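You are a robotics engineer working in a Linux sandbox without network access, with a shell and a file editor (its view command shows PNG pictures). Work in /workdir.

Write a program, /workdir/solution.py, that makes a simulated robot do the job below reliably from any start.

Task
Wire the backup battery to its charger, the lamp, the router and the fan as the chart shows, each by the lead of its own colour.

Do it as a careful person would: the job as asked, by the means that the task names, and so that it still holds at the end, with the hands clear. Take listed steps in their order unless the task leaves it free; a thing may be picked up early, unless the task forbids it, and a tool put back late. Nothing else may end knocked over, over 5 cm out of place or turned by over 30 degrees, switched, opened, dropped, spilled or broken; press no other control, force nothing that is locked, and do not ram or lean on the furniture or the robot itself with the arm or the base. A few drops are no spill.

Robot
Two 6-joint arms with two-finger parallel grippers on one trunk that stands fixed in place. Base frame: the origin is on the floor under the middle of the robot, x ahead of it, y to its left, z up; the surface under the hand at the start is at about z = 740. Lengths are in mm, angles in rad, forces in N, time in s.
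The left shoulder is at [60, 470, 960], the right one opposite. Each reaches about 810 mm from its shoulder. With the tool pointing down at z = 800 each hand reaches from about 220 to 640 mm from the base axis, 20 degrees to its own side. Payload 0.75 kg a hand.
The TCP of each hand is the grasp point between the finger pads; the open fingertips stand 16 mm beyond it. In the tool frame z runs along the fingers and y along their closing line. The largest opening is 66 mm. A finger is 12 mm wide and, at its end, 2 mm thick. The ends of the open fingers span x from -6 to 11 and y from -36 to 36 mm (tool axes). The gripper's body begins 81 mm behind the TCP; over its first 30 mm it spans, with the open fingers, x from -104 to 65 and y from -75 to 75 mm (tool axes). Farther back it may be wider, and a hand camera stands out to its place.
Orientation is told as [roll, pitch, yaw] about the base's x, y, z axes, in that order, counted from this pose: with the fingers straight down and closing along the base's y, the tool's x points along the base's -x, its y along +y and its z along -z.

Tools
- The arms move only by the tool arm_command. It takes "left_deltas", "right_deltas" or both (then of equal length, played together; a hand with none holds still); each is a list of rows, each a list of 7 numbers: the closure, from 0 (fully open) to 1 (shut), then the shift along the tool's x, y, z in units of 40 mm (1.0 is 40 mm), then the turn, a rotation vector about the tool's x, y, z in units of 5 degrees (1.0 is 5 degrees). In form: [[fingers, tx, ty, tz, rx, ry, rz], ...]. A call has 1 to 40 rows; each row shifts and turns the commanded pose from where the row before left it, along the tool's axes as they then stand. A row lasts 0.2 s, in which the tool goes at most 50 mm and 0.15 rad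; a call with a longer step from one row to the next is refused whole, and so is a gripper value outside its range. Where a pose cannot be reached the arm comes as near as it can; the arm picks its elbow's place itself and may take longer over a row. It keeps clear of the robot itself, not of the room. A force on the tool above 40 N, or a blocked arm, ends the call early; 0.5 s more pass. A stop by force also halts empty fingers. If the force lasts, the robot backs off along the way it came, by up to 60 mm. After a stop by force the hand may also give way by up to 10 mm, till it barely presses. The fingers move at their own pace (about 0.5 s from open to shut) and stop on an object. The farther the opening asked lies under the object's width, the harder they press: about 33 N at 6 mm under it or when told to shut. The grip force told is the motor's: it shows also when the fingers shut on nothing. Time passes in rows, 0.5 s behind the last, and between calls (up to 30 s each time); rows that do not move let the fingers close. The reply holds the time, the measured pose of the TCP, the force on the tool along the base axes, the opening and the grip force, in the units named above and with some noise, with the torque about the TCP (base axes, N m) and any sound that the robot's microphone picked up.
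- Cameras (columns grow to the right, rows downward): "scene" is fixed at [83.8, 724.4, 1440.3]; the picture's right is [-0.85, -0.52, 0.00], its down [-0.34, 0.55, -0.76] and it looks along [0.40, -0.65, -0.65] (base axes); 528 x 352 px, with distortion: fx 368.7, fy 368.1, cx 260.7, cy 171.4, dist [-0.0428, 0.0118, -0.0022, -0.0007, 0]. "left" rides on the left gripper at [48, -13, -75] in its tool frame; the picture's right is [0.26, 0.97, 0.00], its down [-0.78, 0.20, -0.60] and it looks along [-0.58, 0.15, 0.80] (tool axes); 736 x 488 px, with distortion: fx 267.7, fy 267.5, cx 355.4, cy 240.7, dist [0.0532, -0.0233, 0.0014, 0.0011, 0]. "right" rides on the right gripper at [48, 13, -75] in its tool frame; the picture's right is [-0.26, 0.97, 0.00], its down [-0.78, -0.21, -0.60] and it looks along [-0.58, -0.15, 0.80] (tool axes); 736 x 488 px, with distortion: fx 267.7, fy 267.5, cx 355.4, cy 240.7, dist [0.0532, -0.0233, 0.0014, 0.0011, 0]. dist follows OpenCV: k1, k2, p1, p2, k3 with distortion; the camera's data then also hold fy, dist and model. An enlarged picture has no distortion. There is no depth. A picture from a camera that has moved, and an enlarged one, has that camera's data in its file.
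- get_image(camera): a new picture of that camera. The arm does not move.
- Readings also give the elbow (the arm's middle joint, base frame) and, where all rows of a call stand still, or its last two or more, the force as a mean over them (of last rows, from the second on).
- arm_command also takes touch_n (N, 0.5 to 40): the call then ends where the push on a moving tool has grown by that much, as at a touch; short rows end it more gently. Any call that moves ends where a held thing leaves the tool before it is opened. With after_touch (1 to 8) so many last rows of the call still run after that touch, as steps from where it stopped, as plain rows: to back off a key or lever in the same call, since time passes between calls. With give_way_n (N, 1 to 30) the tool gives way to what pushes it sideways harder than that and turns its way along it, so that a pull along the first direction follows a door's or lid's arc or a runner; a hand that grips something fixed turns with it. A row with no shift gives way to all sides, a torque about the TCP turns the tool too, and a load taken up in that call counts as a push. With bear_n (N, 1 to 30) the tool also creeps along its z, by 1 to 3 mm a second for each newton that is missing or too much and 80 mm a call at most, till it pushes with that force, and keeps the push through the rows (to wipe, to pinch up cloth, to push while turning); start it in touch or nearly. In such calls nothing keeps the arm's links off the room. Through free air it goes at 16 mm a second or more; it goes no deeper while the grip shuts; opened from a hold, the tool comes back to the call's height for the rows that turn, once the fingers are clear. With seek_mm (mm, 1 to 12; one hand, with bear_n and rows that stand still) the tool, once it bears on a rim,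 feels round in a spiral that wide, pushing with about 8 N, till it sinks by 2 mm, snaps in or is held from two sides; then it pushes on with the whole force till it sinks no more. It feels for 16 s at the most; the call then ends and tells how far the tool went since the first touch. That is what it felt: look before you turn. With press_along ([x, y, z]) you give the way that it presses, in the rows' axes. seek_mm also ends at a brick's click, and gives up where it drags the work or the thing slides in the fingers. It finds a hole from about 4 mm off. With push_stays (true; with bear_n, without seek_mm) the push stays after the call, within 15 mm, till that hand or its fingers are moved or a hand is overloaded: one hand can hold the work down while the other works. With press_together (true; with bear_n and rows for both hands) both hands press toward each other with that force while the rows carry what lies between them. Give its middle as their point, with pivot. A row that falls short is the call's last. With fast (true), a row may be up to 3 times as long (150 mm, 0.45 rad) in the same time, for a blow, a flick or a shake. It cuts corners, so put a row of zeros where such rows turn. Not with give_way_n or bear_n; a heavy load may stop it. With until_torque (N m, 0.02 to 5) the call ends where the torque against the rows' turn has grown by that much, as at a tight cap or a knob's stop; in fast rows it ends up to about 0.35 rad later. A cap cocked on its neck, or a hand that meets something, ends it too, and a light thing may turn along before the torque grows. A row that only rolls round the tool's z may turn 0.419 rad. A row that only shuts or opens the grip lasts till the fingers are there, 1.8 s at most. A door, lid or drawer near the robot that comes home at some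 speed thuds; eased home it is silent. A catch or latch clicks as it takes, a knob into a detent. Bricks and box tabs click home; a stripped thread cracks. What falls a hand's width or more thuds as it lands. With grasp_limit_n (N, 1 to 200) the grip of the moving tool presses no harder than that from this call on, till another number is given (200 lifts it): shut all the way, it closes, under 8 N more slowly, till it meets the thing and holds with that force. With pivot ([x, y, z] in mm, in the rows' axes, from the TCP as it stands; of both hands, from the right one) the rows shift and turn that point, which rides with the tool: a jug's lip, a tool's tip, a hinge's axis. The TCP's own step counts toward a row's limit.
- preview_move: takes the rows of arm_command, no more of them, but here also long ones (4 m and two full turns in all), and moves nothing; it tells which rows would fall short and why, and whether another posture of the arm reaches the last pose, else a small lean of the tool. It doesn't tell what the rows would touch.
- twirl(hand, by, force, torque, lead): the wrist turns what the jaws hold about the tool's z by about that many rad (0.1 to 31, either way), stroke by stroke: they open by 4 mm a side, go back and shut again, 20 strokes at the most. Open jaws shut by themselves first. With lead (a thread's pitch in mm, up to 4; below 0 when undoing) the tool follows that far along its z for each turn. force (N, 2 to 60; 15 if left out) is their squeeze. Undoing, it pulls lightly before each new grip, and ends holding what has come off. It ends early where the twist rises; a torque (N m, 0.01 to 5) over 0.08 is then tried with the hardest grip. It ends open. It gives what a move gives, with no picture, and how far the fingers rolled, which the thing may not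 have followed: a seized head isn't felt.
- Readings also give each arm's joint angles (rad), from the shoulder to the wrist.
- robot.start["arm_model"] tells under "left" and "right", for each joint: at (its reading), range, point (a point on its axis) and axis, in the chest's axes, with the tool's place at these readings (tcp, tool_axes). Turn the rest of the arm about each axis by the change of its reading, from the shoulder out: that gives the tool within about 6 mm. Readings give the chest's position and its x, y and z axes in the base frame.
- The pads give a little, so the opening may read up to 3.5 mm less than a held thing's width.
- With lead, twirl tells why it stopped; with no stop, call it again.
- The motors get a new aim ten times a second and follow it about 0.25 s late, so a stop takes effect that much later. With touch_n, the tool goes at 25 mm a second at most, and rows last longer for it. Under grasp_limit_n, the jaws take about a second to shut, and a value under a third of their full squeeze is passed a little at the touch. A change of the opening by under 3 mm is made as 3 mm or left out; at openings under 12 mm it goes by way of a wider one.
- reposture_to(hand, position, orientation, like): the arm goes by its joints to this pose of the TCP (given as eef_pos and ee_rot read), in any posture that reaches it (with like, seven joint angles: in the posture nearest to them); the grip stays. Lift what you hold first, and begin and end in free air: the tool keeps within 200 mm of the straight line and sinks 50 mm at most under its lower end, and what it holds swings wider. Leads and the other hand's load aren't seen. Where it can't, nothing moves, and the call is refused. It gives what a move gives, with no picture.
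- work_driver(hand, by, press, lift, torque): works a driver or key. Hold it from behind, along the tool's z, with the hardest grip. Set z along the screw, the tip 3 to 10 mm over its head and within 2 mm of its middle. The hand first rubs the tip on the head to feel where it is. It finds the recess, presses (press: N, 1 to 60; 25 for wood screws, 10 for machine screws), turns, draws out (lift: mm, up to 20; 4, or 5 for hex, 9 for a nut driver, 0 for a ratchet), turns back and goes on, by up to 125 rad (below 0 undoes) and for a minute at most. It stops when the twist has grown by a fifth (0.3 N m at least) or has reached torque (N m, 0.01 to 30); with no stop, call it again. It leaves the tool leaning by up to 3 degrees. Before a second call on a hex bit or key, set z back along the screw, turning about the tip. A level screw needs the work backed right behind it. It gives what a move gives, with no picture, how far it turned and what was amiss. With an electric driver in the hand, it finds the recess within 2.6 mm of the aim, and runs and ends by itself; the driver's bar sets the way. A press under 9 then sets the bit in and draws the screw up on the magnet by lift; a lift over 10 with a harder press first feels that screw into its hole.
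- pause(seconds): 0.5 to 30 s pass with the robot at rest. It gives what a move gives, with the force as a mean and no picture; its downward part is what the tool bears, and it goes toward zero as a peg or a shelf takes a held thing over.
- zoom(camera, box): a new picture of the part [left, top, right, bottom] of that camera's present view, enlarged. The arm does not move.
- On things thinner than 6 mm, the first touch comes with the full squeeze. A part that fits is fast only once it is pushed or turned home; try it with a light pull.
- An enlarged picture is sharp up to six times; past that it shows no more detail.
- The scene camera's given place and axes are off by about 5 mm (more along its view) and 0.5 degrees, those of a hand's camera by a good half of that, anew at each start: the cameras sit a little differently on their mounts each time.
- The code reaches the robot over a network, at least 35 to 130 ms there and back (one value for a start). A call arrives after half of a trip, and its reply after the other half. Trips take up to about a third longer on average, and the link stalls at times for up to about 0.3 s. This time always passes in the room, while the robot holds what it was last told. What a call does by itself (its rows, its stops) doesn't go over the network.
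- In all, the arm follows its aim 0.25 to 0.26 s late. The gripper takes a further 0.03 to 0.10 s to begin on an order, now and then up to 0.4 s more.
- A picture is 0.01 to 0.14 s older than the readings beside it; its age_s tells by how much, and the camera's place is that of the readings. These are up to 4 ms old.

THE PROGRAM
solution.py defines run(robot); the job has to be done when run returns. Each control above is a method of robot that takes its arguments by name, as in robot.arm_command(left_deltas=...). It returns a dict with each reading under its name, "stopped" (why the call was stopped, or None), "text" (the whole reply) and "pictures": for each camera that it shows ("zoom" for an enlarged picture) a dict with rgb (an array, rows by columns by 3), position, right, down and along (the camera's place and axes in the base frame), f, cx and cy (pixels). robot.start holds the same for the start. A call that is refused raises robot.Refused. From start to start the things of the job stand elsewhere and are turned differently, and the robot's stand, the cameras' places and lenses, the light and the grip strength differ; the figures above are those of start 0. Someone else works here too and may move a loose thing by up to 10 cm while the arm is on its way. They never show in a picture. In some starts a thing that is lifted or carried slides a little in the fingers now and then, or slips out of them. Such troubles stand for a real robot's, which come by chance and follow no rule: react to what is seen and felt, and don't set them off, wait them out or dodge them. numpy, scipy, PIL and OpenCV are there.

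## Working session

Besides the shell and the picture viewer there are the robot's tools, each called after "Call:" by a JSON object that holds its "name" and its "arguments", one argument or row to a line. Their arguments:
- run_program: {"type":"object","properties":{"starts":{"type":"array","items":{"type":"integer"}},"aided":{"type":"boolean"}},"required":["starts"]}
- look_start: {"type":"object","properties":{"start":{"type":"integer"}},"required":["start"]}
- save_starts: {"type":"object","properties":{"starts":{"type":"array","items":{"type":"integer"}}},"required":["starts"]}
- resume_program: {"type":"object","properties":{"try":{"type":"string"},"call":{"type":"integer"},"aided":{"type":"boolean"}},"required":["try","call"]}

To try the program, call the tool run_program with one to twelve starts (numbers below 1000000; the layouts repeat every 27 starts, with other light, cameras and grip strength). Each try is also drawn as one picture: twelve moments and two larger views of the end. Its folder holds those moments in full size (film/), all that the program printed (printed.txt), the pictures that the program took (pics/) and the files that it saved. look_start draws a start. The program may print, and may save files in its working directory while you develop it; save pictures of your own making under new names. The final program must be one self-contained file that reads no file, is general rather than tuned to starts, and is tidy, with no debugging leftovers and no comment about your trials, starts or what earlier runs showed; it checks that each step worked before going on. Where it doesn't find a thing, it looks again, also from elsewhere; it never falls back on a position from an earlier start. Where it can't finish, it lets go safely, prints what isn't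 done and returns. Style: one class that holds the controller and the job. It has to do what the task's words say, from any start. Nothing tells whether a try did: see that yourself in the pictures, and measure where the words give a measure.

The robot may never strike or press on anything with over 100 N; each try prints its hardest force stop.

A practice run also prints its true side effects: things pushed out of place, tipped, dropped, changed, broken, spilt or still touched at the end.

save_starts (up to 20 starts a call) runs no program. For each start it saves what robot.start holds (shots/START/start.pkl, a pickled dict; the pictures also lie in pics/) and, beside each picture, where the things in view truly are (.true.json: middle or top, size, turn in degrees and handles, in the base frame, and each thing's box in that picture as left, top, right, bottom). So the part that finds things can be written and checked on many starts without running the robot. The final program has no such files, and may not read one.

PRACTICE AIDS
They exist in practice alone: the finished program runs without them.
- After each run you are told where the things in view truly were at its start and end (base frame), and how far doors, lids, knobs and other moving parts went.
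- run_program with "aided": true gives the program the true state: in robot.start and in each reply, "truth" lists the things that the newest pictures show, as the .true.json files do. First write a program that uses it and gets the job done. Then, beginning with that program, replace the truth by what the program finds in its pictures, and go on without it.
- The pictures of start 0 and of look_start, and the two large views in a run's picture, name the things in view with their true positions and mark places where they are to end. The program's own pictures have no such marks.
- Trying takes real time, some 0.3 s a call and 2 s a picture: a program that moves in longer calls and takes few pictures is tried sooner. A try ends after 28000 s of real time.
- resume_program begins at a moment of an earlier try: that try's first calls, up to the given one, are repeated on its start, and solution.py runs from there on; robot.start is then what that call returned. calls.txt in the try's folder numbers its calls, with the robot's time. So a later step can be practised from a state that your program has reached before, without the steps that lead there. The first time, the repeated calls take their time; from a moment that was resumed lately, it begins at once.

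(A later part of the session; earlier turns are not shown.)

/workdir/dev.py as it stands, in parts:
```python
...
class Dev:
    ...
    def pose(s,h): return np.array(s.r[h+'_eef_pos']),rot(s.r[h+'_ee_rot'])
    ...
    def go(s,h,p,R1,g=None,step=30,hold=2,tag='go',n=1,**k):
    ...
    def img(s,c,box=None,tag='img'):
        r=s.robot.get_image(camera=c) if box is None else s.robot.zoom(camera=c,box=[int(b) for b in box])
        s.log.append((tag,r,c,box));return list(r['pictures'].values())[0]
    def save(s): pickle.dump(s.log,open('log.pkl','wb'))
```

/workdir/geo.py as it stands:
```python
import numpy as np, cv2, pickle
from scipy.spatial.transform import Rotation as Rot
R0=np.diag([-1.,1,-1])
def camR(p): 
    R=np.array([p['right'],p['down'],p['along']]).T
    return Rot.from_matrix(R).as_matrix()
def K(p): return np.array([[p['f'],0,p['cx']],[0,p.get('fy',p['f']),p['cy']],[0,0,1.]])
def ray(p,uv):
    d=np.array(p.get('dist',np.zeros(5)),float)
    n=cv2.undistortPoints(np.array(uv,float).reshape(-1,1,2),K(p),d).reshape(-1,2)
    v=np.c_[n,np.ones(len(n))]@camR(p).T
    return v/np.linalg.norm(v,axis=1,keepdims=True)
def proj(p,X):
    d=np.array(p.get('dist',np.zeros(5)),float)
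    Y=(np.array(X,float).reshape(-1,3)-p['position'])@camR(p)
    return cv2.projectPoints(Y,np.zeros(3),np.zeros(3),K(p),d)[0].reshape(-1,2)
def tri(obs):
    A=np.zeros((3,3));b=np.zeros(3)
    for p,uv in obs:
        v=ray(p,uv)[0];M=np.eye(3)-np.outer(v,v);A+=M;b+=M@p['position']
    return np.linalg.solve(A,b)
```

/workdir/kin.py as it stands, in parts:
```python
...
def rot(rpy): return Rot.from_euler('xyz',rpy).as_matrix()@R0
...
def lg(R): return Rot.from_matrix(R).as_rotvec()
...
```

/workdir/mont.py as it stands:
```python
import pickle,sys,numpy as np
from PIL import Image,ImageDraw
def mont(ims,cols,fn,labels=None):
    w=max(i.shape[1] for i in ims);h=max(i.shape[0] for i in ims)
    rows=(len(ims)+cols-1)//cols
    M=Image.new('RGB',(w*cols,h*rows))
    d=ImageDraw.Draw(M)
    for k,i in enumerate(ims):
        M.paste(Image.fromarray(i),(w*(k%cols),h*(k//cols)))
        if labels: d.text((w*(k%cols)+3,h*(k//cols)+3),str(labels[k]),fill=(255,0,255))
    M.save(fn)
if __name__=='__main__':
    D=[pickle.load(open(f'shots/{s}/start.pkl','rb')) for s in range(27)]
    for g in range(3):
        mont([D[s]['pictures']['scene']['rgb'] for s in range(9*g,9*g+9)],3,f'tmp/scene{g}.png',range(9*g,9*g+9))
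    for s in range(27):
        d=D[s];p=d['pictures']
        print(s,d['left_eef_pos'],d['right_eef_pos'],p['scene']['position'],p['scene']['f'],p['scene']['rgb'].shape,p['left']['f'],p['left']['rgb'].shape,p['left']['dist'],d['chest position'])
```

Call:
{"name": "run_program", "arguments": {
  "starts": [0]
}}

```text
start 0: the program ran to its end; ended at 51 s after 37 calls; force stops 1, the hardest at 40 N; side effects: none; picture: runs/006_start0/film.png
truly, at the start (base frame, mm): red lead middle [292.0, 312.0, 742.0]; red plug middle [421.0, 456.0, 746.0], turned -95.0 degrees; red plug middle [393.0, 147.0, 746.0], turned -95.0 degrees; yellow lead middle [353.0, 338.0, 743.0]; yellow plug middle [464.0, 399.0, 746.0], turned -110.0 degrees; yellow plug middle [398.0, 220.0, 746.0], turned -110.0 degrees; white lead middle [362.0, -144.0, 743.0]; white plug middle [417.0, -257.0, 746.0], turned -105.0 degrees; white plug middle [467.0, -74.0, 746.0], turned -105.0 degrees; blue lead middle [345.0, -153.0, 742.0]; blue plug middle [492.0, -279.0, 746.0], turned -77.0 degrees; blue plug middle [425.0, 23.0, 746.0], turned -78.0 degrees
truly, at the end (base frame, mm): red lead middle [292.0, 312.0, 742.0]; red plug middle [421.0, 456.0, 746.0], turned -95.0 degrees; red plug middle [393.0, 147.0, 746.0], turned -95.0 degrees; yellow lead middle [353.0, 338.0, 743.0]; yellow plug middle [464.0, 399.0, 746.0], turned -110.0 degrees; yellow plug middle [398.0, 220.0, 746.0], turned -110.0 degrees; white lead middle [362.0, -144.0, 743.0]; white plug middle [417.0, -257.0, 746.0], turned -105.0 degrees; white plug middle [467.0, -74.0, 746.0], turned -105.0 degrees; blue lead middle [345.0, -153.0, 742.0]; blue plug middle [492.0, -279.0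, 746.0], turned -77.0 degrees; blue plug middle [425.0, 23.0, 746.0], turned -78.0 degrees; wiring chart middle [825.0, 114.0, 873.0], turned -90.0 degrees
3.1] [ 0.07  -0.35   0.008] [-5.49, 6.11, 2.78] 32.9 0.1
slow [403.4 150.  850. ] [402.  152.3 852.4] [ 0.078 -0.235 -0.05 ] [-7.13, 8.31, 2.18] 32.9 0.2
slow [404.4 150.  850. ] [402.4 152.5 852.8] [ 0.078 -0.235 -0.107] [-7.02, 8.57, 2.32] 32.9 0.1
slow [405.4 150.  850. ] [404.4 151.2 853.3] [-0.016 -0.229 -0.172] [-6.68, 8.58, 1.65] 32.9 0.0
slow [406.4 150.  850. ] [405.6 152.2 852.5] [ 0.078 -0.235 -0.05 ] [-6.72, 8.13, 2.13] 32.9 0.2
slow [407.4 150.  850. ] [406.3 152.5 852.4] [ 0.125 -0.239 -0.132] [-7.18, 8.3, 2.02] 32.9 0.1
slow [408.4 150.  850. ] [407.6 151.5 853.2] [ 0.078 -0.235  0.008] [-7.06, 8.31, 1.83] 32.9 0.1
 [360. 146. 800.] [362.1 149.4 792.3] [1.359 0.356 0.213] [5.81, -9.28, -6.26] 32.9 0.1
 [378. 145. 775.] [377.7 147.2 779.1] [ 0.322 -0.138 -0.06 ] [-5.91, 7.45, 4.81] 32.9 0.1
 [380. 145. 762.] [380.9 146.8 766.3] [ 0.313 -0.253 -0.059] [-5.54, 6.76, 5.33] 32.9 0.0
 [380. 145. 758.] [380.8 146.8 762.7] [ 0.322 -0.138  0.055] [-5.41, 7.15, 5.38] 32.9 0.1
 [380. 145. 754.] [381.  146.9 758.5] [ 0.266 -0.249 -0.206] [-5.38, 6.17, 5.36] 32.9 0.1
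 [380. 145. 750.] [381.4 146.6 757.5] [ 0.07  -0.35   0.065] [-9.42, 9.73, 11.83] 32.6 0.1
 [380. 145. 746.] [381.1 146.  757.5] [-0.044 -0.629  0.   ] [-16.26, 16.89, 22.45] 31.1 0.0
STOP t: 49.8
left_eef_pos: [381.1, 146.5, 757.8]
left_ee_rot: [0.003, -0.611, -0.07]
left_wrist_force: [-2.5, 3.5, 5.2]
left_mean force: [-21.28, 21.64, 28.15]
left_wrist_torque: [-0.26, 0.14, -0.2]
left_opening: 32.2
left_finger_force: 0.1
left_joint angles: [0.991, 0.595, 0.0, 1.983, -1.26, 0.503, 2.044]
left_elbow: [178.9, 288.0, 1175.1]
right_eef_pos: [346.1, -76.8, 993.6]
right_ee_rot: [-0.011, 0.005, -0.002]
right_wrist_force: [2.1, 4.4, 3.2]
right_mean force: [2.73, 3.27, 2.65]
right_wrist_torque: [-0.19, 0.19, 0.01]
right_opening: 65.9
right_finger_force: 0.1
right_joint angles: [0.942, 0.469, 0.0, 1.126, -0.002, 1.559, 0.944]
right_elbow: [170.9, -317.1, 1201.1]
left joints allow a turn about the tool's z of: [5.061, -0.873]
chest position: [-0.2, 0.1, 959.9]
chest axes: [[1.0, 0.0, 0.0002], [0.0, 1.0, 0.0], [-0.0002, 0.0, 1.0]]
stops so far: 1, the hardest at 40 N
stopped in row 3 (left hand): the force on the tool passed its limit at 40 N (the readings are from after the stop); the commanded pose is now the measured one
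 [380. 145. 742.] [381.1 146.5 757.8] [ 0.097 -0.639  0.098] [-21.28, 21.64, 28.15] 32.2 0.1
 [380. 145. 738.] [381.9 145.2 758. ] [-0.289 -0.784  0.123] [-3.48, 3.52, 4.22] 32.9 0.1
```

```bash
cd /workdir; cat > sh.py <<'E'
import sys,glob
from mont import *
run=sorted(glob.glob(f'runs/{int(sys.argv[1]):03d}_*'))[0]
F=sorted(glob.glob(run+'/pics/*.png'))
F=[f for f in F if not f.split('/')[-1].startswith('000')]
sel=eval('np.arange(len(F))['+sys.argv[2]+']') if len(sys.argv)>2 else range(len(F))
ims=[np.array(Image.open(F[i]).convert('RGB')) for i in sel]
ims=[i if 'scene' in F[k] else i[::-1,::-1].copy() for i,k in zip(ims,sel)]
cols=int(sys.argv[3]) if len(sys.argv)>3 else 2
if cols>2: ims=[np.array(Image.fromarray(i).resize((1500//cols,int(i.shape[0]*1500/cols/i.shape[1])),Image.LANCZOS)) for i in ims]
mont(ims,cols,'tmp/a.png',[f'{k} '+F[k].split('/')[-1] for k in sel]);print(len(F))
E
python3 sh.py 6
```

```text
8
```

View /workdir/tmp/a.png

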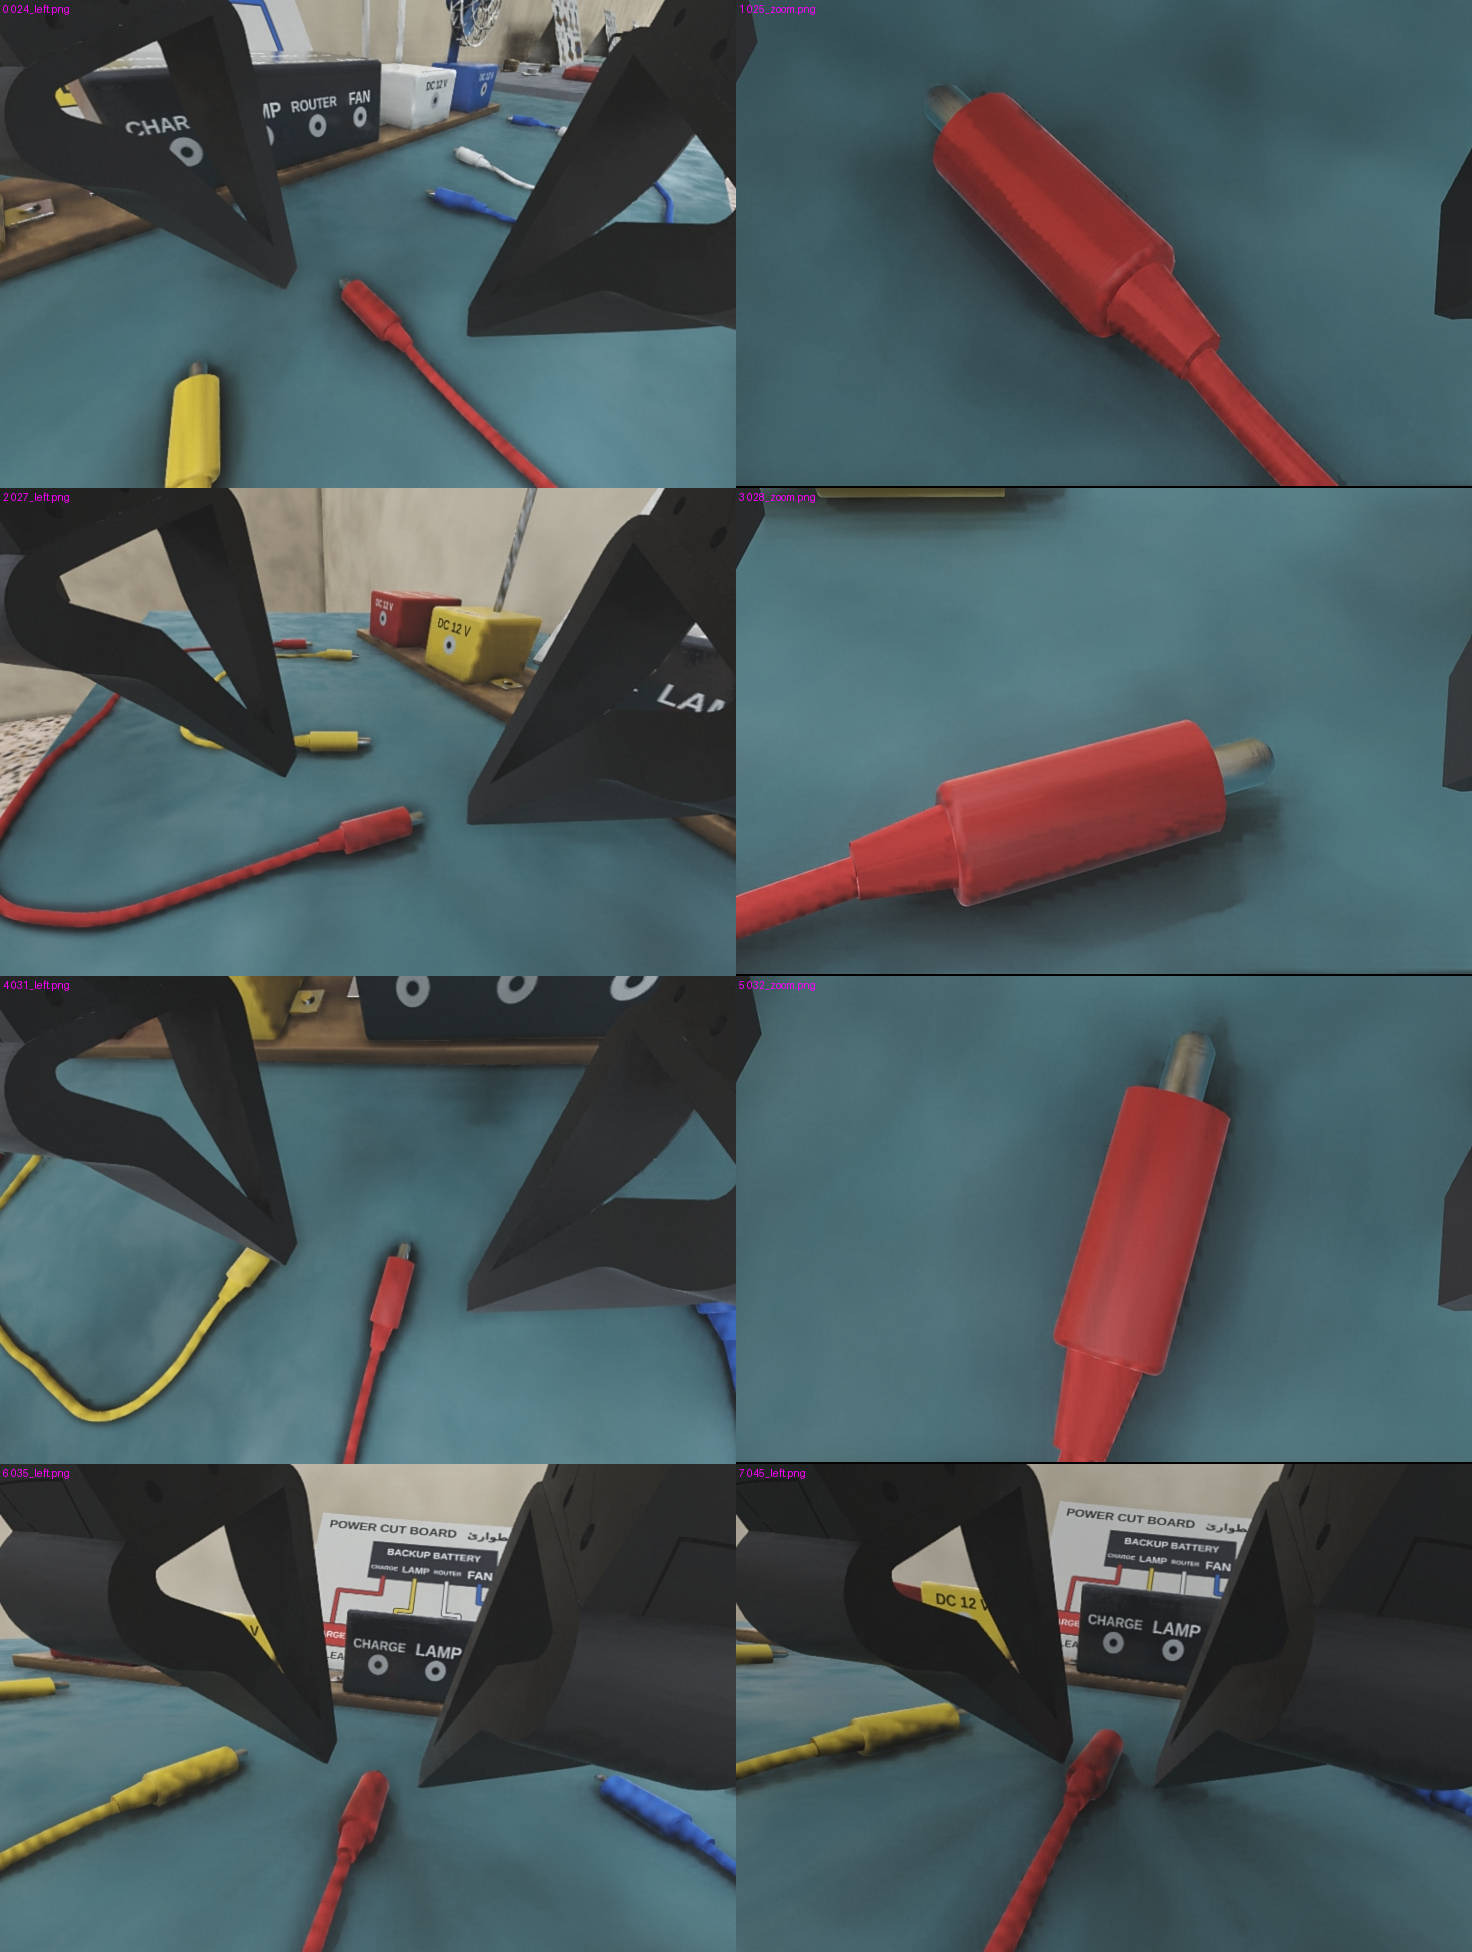

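```bash
cd /workdir; head -18 runs/006_start0/printed.txt; cat > solution.py <<'E'
import sys; sys.path.insert(0,'/workdir')
from dev import *
def run(robot):
    d=Dev(robot);h='left';A=d.A[h]
    def show(t=''):
        p,R=d.pose(h);print(t,d.cmd[h][0],p,np.degrees(lg(R@d.cmd[h][1].T)),d.r.get(h+'_mean force',d.r[h+'_wrist_force']),d.r[h+'_opening'],d.r[h+'_finger_force'],d.r['text'].count('sound'))
    R=rot([0,-0.52,-0.07])
    d.go('right',[400,-30,850],[0,-0.3,1.0])
    d.go(h,[378,146,800],R,g=0.55)
    d.go(h,[378,143,770],R);show()
    d.go(h,[378,143,755],R);show();d.img(h)
    d.go(h,[378,143,755],R,g=1,hold=4);show();d.img(h)
    d.go(h,[390,143,820],R);show();d.img(h)
    d.img(h,[280,120,464,242]);d.img(h,[250,90,526,273])
    p=d.img('right');u=proj(p,d.pose(h)[0])[0];d.img('right',[u[0]-92,u[1]-61,u[0]+92,u[1]+61])
    R=rot([0,-0.52,0.04])
    d.go(h,[470,168,800],R);show()
    d.go(h,[495,168,778],R);show();d.img(h);d.img(h,[250,120,526,303])
    d.save()
E
```

```text
tiny [400.05 150.   850.  ] [400.5 152.1 853.9] [ 0.07  -0.35   0.065] [-3.23, 4.65, 2.81] 32.9 0.3
tiny [400.1 150.  850. ] [400.5 152.1 853.9] [ 0.07  -0.35   0.065] [-2.7, 4.33, 3.13] 32.9 0.1
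tiny [400.15 150.   850.  ] [400.5 152.1 853.9] [ 0.07  -0.35   0.065] [-2.62, 4.24, 3.03] 32.9 0.1
tiny [400.2 150.  850. ] [400.5 152.1 853.9] [ 0.07  -0.35   0.065] [-3.03, 4.33, 3.03] 32.9 0.1
tiny [400.25 150.   850.  ] [400.5 152.1 853.9] [ 0.07  -0.35   0.065] [-3.07, 4.22, 2.91] 32.9 0.1
tiny [400.3 150.  850. ] [400.5 152.1 853.9] [ 0.07  -0.35   0.065] [-2.84, 4.27, 2.95] 32.9 0.0
tiny [400.35 150.   850.  ] [400.5 152.1 853.9] [ 0.07  -0.35   0.065] [-3.01, 4.29, 3.32] 32.9 0.2
tiny [400.4 150.  850. ] [400.5 152.1 853.9] [ 0.07  -0.35   0.065] [-2.92, 4.39, 3.1] 32.9 0.1
slow [401.4 150.  850. ] [400.6 151.7 853.3] [-0.025 -0.343 -0.172] [-4.47, 4.36, 3.36] 32.9 0.0
slow [402.4 150.  850. ] [401.4 152.3 853.1] [ 0.07  -0.35   0.008] [-5.49, 6.11, 2.78] 32.9 0.1
slow [403.4 150.  850. ] [402.  152.3 852.4] [ 0.078 -0.235 -0.05 ] [-7.13, 8.31, 2.18] 32.9 0.2
slow [404.4 150.  850. ] [402.4 152.5 852.8] [ 0.078 -0.235 -0.107] [-7.02, 8.57, 2.32] 32.9 0.1
slow [405.4 150.  850. ] [404.4 151.2 853.3] [-0.016 -0.229 -0.172] [-6.68, 8.58, 1.65] 32.9 0.0
slow [406.4 150.  850. ] [405.6 152.2 852.5] [ 0.078 -0.235 -0.05 ] [-6.72, 8.13, 2.13] 32.9 0.2
slow [407.4 150.  850. ] [406.3 152.5 852.4] [ 0.125 -0.239 -0.132] [-7.18, 8.3, 2.02] 32.9 0.1
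slow [408.4 150.  850. ] [407.6 151.5 853.2] [ 0.078 -0.235  0.008] [-7.06, 8.31, 1.83] 32.9 0.1
 [360. 146. 800.] [362.1 149.4 792.3] [1.359 0.356 0.213] [5.81, -9.28, -6.26] 32.9 0.1
 [378. 145. 775.] [377.7 147.2 779.1] [ 0.322 -0.138 -0.06 ] [-5.91, 7.45, 4.81] 32.9 0.1
```

Call:
{"name": "run_program", "arguments": {
  "starts": [0]
}}

```text
start 0: the program ran to its end; ended at 16 s after 17 calls; force stops 0; side effects: cut red lead b is still touched; picture: runs/007_start0/film.png
truly, at the start (base frame, mm): red lead middle [292.0, 312.0, 742.0]; red plug middle [421.0, 456.0, 746.0], turned -95.0 degrees; red plug middle [393.0, 147.0, 746.0], turned -95.0 degrees; yellow lead middle [353.0, 338.0, 743.0]; yellow plug middle [464.0, 399.0, 746.0], turned -110.0 degrees; yellow plug middle [398.0, 220.0, 746.0], turned -110.0 degrees; white lead middle [362.0, -144.0, 743.0]; white plug middle [417.0, -257.0, 746.0], turned -105.0 degrees; white plug middle [467.0, -74.0, 746.0], turned -105.0 degrees; blue lead middle [345.0, -153.0, 742.0]; blue plug middle [492.0, -279.0, 746.0], turned -77.0 degrees; blue plug middle [425.0, 23.0, 746.0], turned -78.0 degrees
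truly, at the end (base frame, mm): red lead middle [342.0, 313.0, 747.0]; red plug middle [421.0, 456.0, 746.0], turned -95.0 degrees; red plug middle [505.0, 170.0, 767.0], turned -89.0 degrees; yellow lead middle [354.0, 338.0, 743.0]; yellow plug middle [464.0, 399.0, 746.0], turned -110.0 degrees; yellow plug middle [398.0, 220.0, 746.0], turned -110.0 degrees; white lead middle [362.0, -144.0, 743.0]; white plug middle [467.0, -74.0, 746.0], turned -105.0 degrees; blue lead middle [345.0, -153.0, 742.0]; blue plug middle [425.0, 23.0, 746.0], turned -78.0 degrees; wiring chart middle [825.0, 114.0, 873.0], turned -90.0 degrees
 [378. 143. 770.] [378.8 147.4 772. ] [ 0.426 -0.317  0.257] [-4.97, 7.87, 4.86] 30.0 0.0 0
 [378. 143. 755.] [379.3 146.5 759. ] [ 0.318 -0.424  0.201] [-6.31, 8.33, 7.99] 29.6 0.1 0
 [378. 143. 755.] [378.9 145.6 758.6] [ 0.113 -0.525  0.258] [-6.24, 9.4, 7.65] 11.5 32.8 0
 [390. 143. 820.] [385.3 148.8 804.4] [ 1.731  0.954 -0.165] [-1.25, 2.13, -6.77] 11.5 33.1 0
 [470. 168. 800.] [469.2 169.1 801.8] [-0.147 -0.063 -0.257] [-8.07, 8.4, 2.3] 11.5 33.3 0
 [495. 168. 778.] [493.4 169.4 779.1] [ 0.143  0.178 -0.087] [-9.11, 7.2, 3.61] 11.5 33.4 0
```

```bash
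cd /workdir; python3 sh.py 7 1:
```

```text
9
```

View /workdir/tmp/a.png

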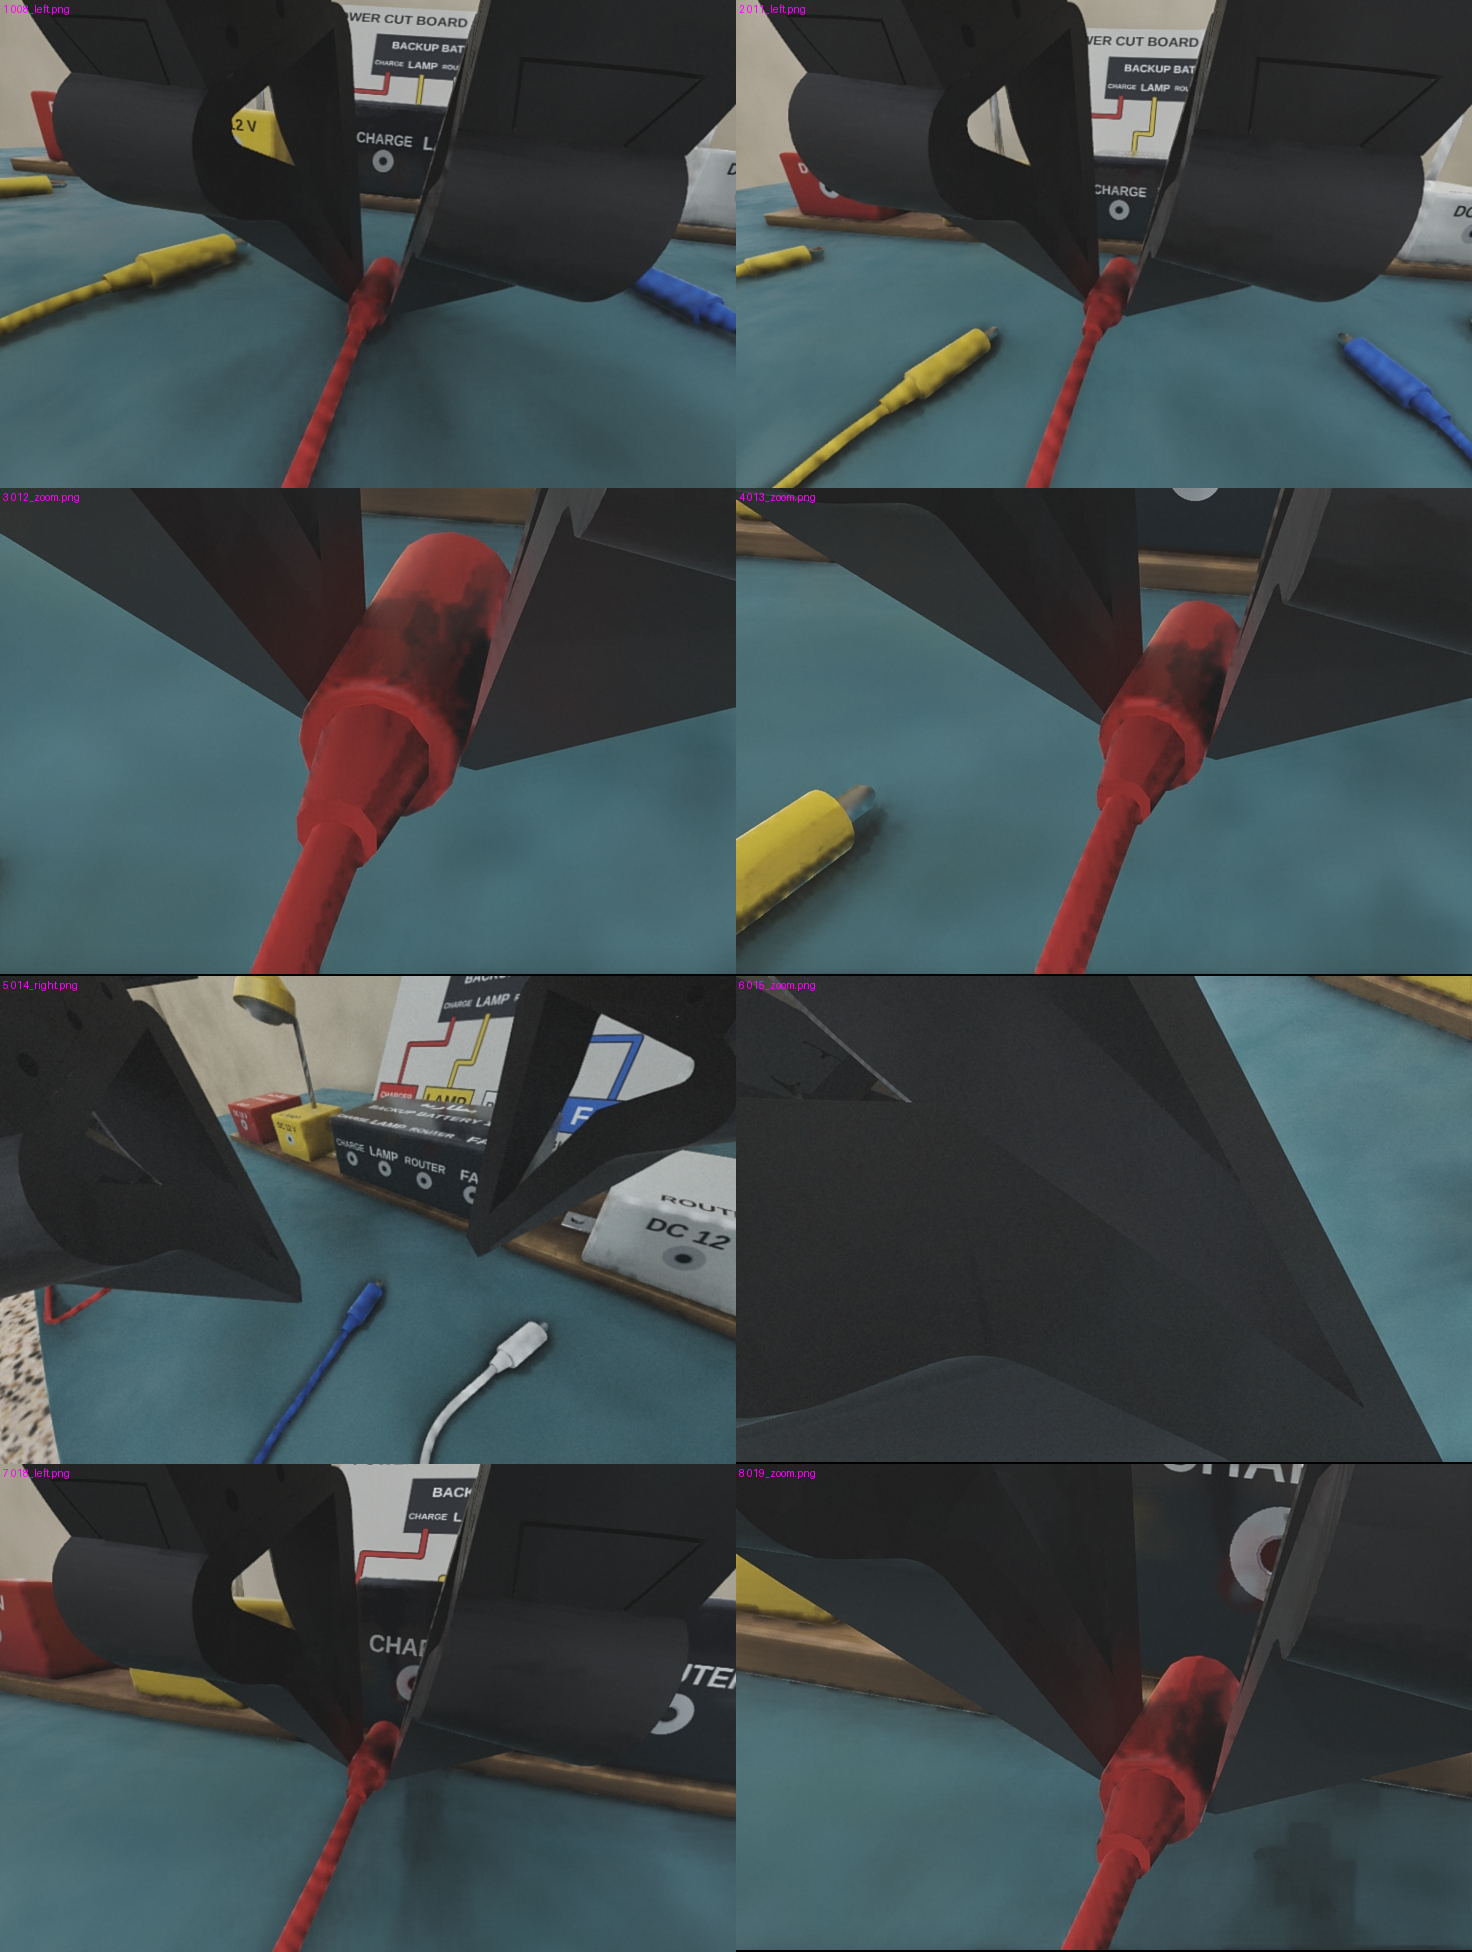

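```bash
cd /workdir; cat > v0.py <<'E'
from dev import *
from scipy.ndimage import map_coordinates,gaussian_filter1d
from scipy.optimize import least_squares
def unit(v): return v/np.linalg.norm(v,axis=-1,keepdims=True)
# camera-frame contour of the plug. F front-face centre, A axis
def contour(F,A,dims):
    rb,Lb,r1,r2,Lt,ch=dims
    sc=-(F@A);e1=-F-sc*A;rho=np.linalg.norm(e1);e1/=rho;e2=np.cross(A,e1)
    P=[];T=[];tag=[]
    def pt(s,r,ph): return F+s*A+r*(np.cos(ph)*e1+np.sin(ph)*e2)
    def line(s0,ra,s1,rc,n,name,lo=.08,hi=.92):
        ph=np.arccos(np.clip((ra+(rc-ra)*(sc-s0)/(s1-s0))/rho,-1,1))
        for sg in(1,-1):
            a,b=pt(s0,ra,sg*ph),pt(s1,rc,sg*ph)
            for t in np.linspace(lo,hi,n): P.append(a+(b-a)*t);T.append(sg*(a-b));tag.append(name+('+' if sg>0 else '-'))
    def arc(s,r,phs,name,sg):
        for ph in phs: P.append(pt(s,r,ph));T.append(sg*(pt(s,r,ph+.01)-P[-1]));tag.append(name)
    line(0,rb,-Lb+ch,rb,20,'body');line(-Lb,r1,-Lb-Lt,r2,8,'boot')
    p0=np.arccos(rb/rho)
    arc(0,rb,np.linspace(-p0,p0,21)*.92,'front',-1)
    ph=np.linspace(p0+.1,p0+1.0,8)
    if sc<-Lb:
        arc(-Lb+ch/2,rb-ch*.15,np.r_[ph,-ph],'rear',-1);ph=np.linspace(1.7,2.4,4);arc(-Lb-Lt,r2,np.r_[ph,-ph],'end',-1)
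    else: ph=np.linspace(p0-.1,p0-.6,4);arc(-Lb,rb-ch,np.r_[ph,-ph],'rear',1)
    return np.array(P),np.array(T),np.array(tag)
def pj(p,X): return X[...,:2]/X[...,2:]*p['f']+[p['cx'],p['cy']]
def axis(a,b): return np.array([np.cos(a)*np.cos(b),np.sin(a)*np.cos(b),np.sin(b)])
def measure(p,feat,F,A,dims,w):
    P,T,tag=contour(F,A,dims);u=pj(p,P);t=unit(pj(p,P+1e-2*unit(T))-u);n=np.c_[t[:,1],-t[:,0]]
    s=np.arange(-w-3,w+3.1,.5);Q=u[:,None]+n[:,None]*s[:,None]
    pr=sum(map_coordinates(feat,[Q[...,1]+k*t[:,1:],Q[...,0]+k*t[:,:1]],order=1,mode='nearest') for k in(-1,0,1))/3
    D=-gaussian_filter1d(pr,2,axis=1,order=1)*2;D[:,:6]=0;D[:,-6:]=0;k=D.argmax(1)
    return u+n*s[k][:,None],n,D.max(1),tag
E
cat > an5.py <<'E'
from v0 import *
L=pickle.load(open('runs/006_start0/log.pkl','rb'))+pickle.load(open('runs/007_start0/log.pkl','rb'))
Z=[e[1]['pictures']['zoom'] for e in L if 'zoom' in e[1]['pictures']];Z=Z[:5]
# rough front / rear centres picked by eye in the upright pictures
G=[((232,128),(400,290)),((470,288),(215,355)),((440,128),(372,375)),((455,100),(378,262)),((462,150),(412,250))]
def rays(p,u): return np.array([(735-u[0]-p['cx'])/p['f'],(485-u[1]-p['cy'])/p['f'],1])
X=[];feat=[p['rgb'][...,0].astype(float)-p['rgb'][...,1] for p in Z]
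for k,(p,g) in enumerate(zip(Z,G)):
    R=camR(p);a,b=rays(p,g[0]),rays(p,g[1]);up=R.T@[0,0,1]
    a=a/-(a@up);b=b/-(b@up);s=30/np.linalg.norm(a-b);A=R@unit(a-b);X+=[*(a*s),np.arctan2(A[1],A[0]),0]
X=np.array(X+[30,4.5,3.2,10,.8])
def unpack(X,k): x=X[5*k:5*k+5];return x[:3],camR(Z[k]).T@axis(*x[3:]),[6.5,*X[-5:]]
for w in[25,15,10,6,4,3,3]:
    M=[measure(p,feat[k],*unpack(X,k),w) for k,p in enumerate(Z)]
    def res(X):
        o=[]
        for k,p in enumerate(Z):
            P,T,tag=contour(*unpack(X,k));m,n,d,tg=M[k]
            if len(tag)!=len(tg): o+=[0]*len(tg);continue
            ok=(d>6)&(m[:,1]>3)&(m[:,1]<483)
            if k>2: ok&=(tg!='body'+SIDE)
            o+=list(((pj(p,P)-m)*n).sum(1)*ok)
        return np.array(o)
    SIDE='-'
    r=least_squares(res,X,loss='cauchy',f_scale=max(.7,w/6));X=r.x
print(X[:-5].reshape(-1,5)*[1,1,1,57.3,57.3],X[-5:])
from mont import mont
ims=[]
for k,p in enumerate(Z):
    im=p['rgb'].copy();P,T,tag=contour(*unpack(X,k))
    for u,t in zip(pj(p,P),tag): cv2.circle(im,tuple(np.round(u).astype(int)),1,(0,255,0) if t[-1]!='-' else (255,255,0),-1)
    F,A,_=unpack(X,k)
    for s in(0,5,8,10,12): cv2.circle(im,tuple(np.round(pj(p,F+s*A)).astype(int)),1,(255,255,255),-1)
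    ims.append(im[::-1,::-1].copy())
mont(ims[:4],2,'tmp/a.png')
E
python3 an5.py
```

```text
[[    14.827    -20.56     131.645     -1.702      0.   ]
 [    19.336   -108.189     92.688  56793.287 -15151.638]
 [   -10.277    -18.89     133.57      -2.584     -0.   ]
 [    -3.738     35.938    135.212    418.6    -2058.939]
 [    -3.53      -2.601    128.932     20.309     90.332]] [ 19.559 240.336 141.281  27.951  79.68 ]
```

View /workdir/tmp/a.png

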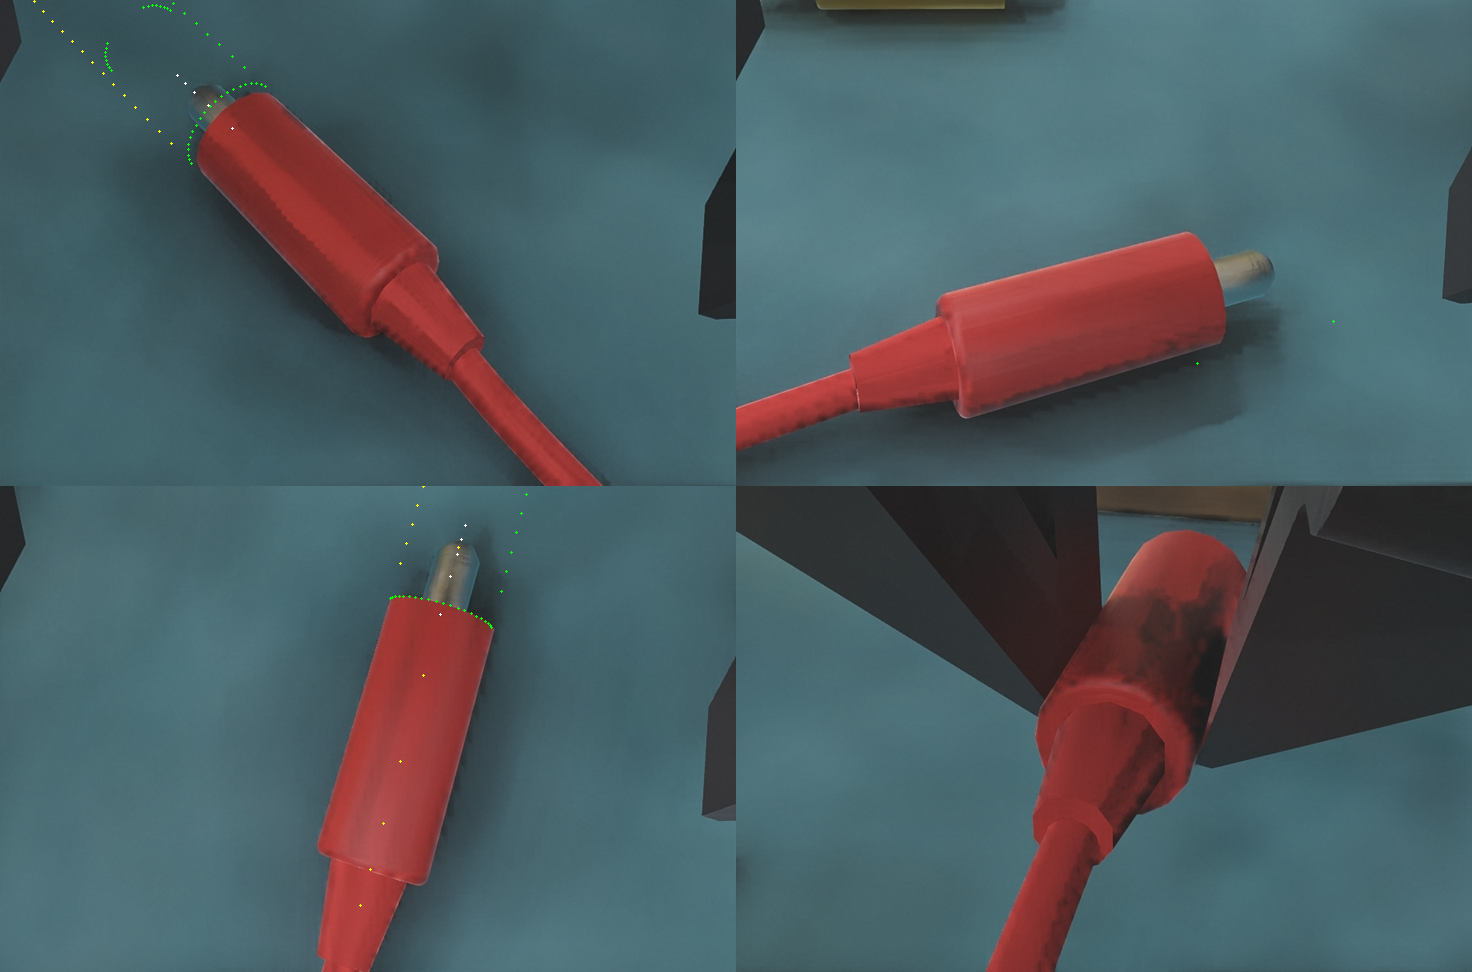

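```bash
cd /workdir; python3 - <<'E'
s=open('v0.py').read()
s=s.replace("n=np.c_[t[:,1],-t[:,0]]\n","n=np.c_[t[:,1],-t[:,0]]\n    mid=np.array([pj(p,F-A*(dims[1]+dims[4]/2 if g[:3] in('boo','end') else dims[1]/2)) for g in tag]);n*=np.sign(((u-mid)*n).sum(1))[:,None]\n")
open('v0.py','w').write(s)
s=open('an5.py').read()
s=s.replace("return np.array(o)","return np.r_[o,(X-X0)*np.r_[np.tile([.1,.1,.1,3,3],5),[1 if w<10 else 30]*5]]").replace("    def res(X):","    X0=X.copy()\n    def res(X):").replace("o+=[0]*len(tg)","o+=[50]*len(tg)").replace("[25,15,10,6,4,3,3]","[25,20,15,10,9,8,6,4,3,3]")
open('an5.py','w').write(s)
E
python3 an5.py
```

```text
[[ 14.799 -20.587 131.708  -2.745  -1.151]
 [-12.374 -39.701 124.589  -7.295   4.02 ]
 [-10.322 -19.017 133.519  -2.818  -1.23 ]
 [ -2.555 -10.617 120.135  -6.125   3.059]
 [ -2.021 -11.479 127.792  -7.609  11.196]] [30.138  4.542  3.109  9.943  0.709]/workdir/v0.py:19: RuntimeWarning: invalid value encountered in arccos
  p0=np.arccos(rb/rho)
```

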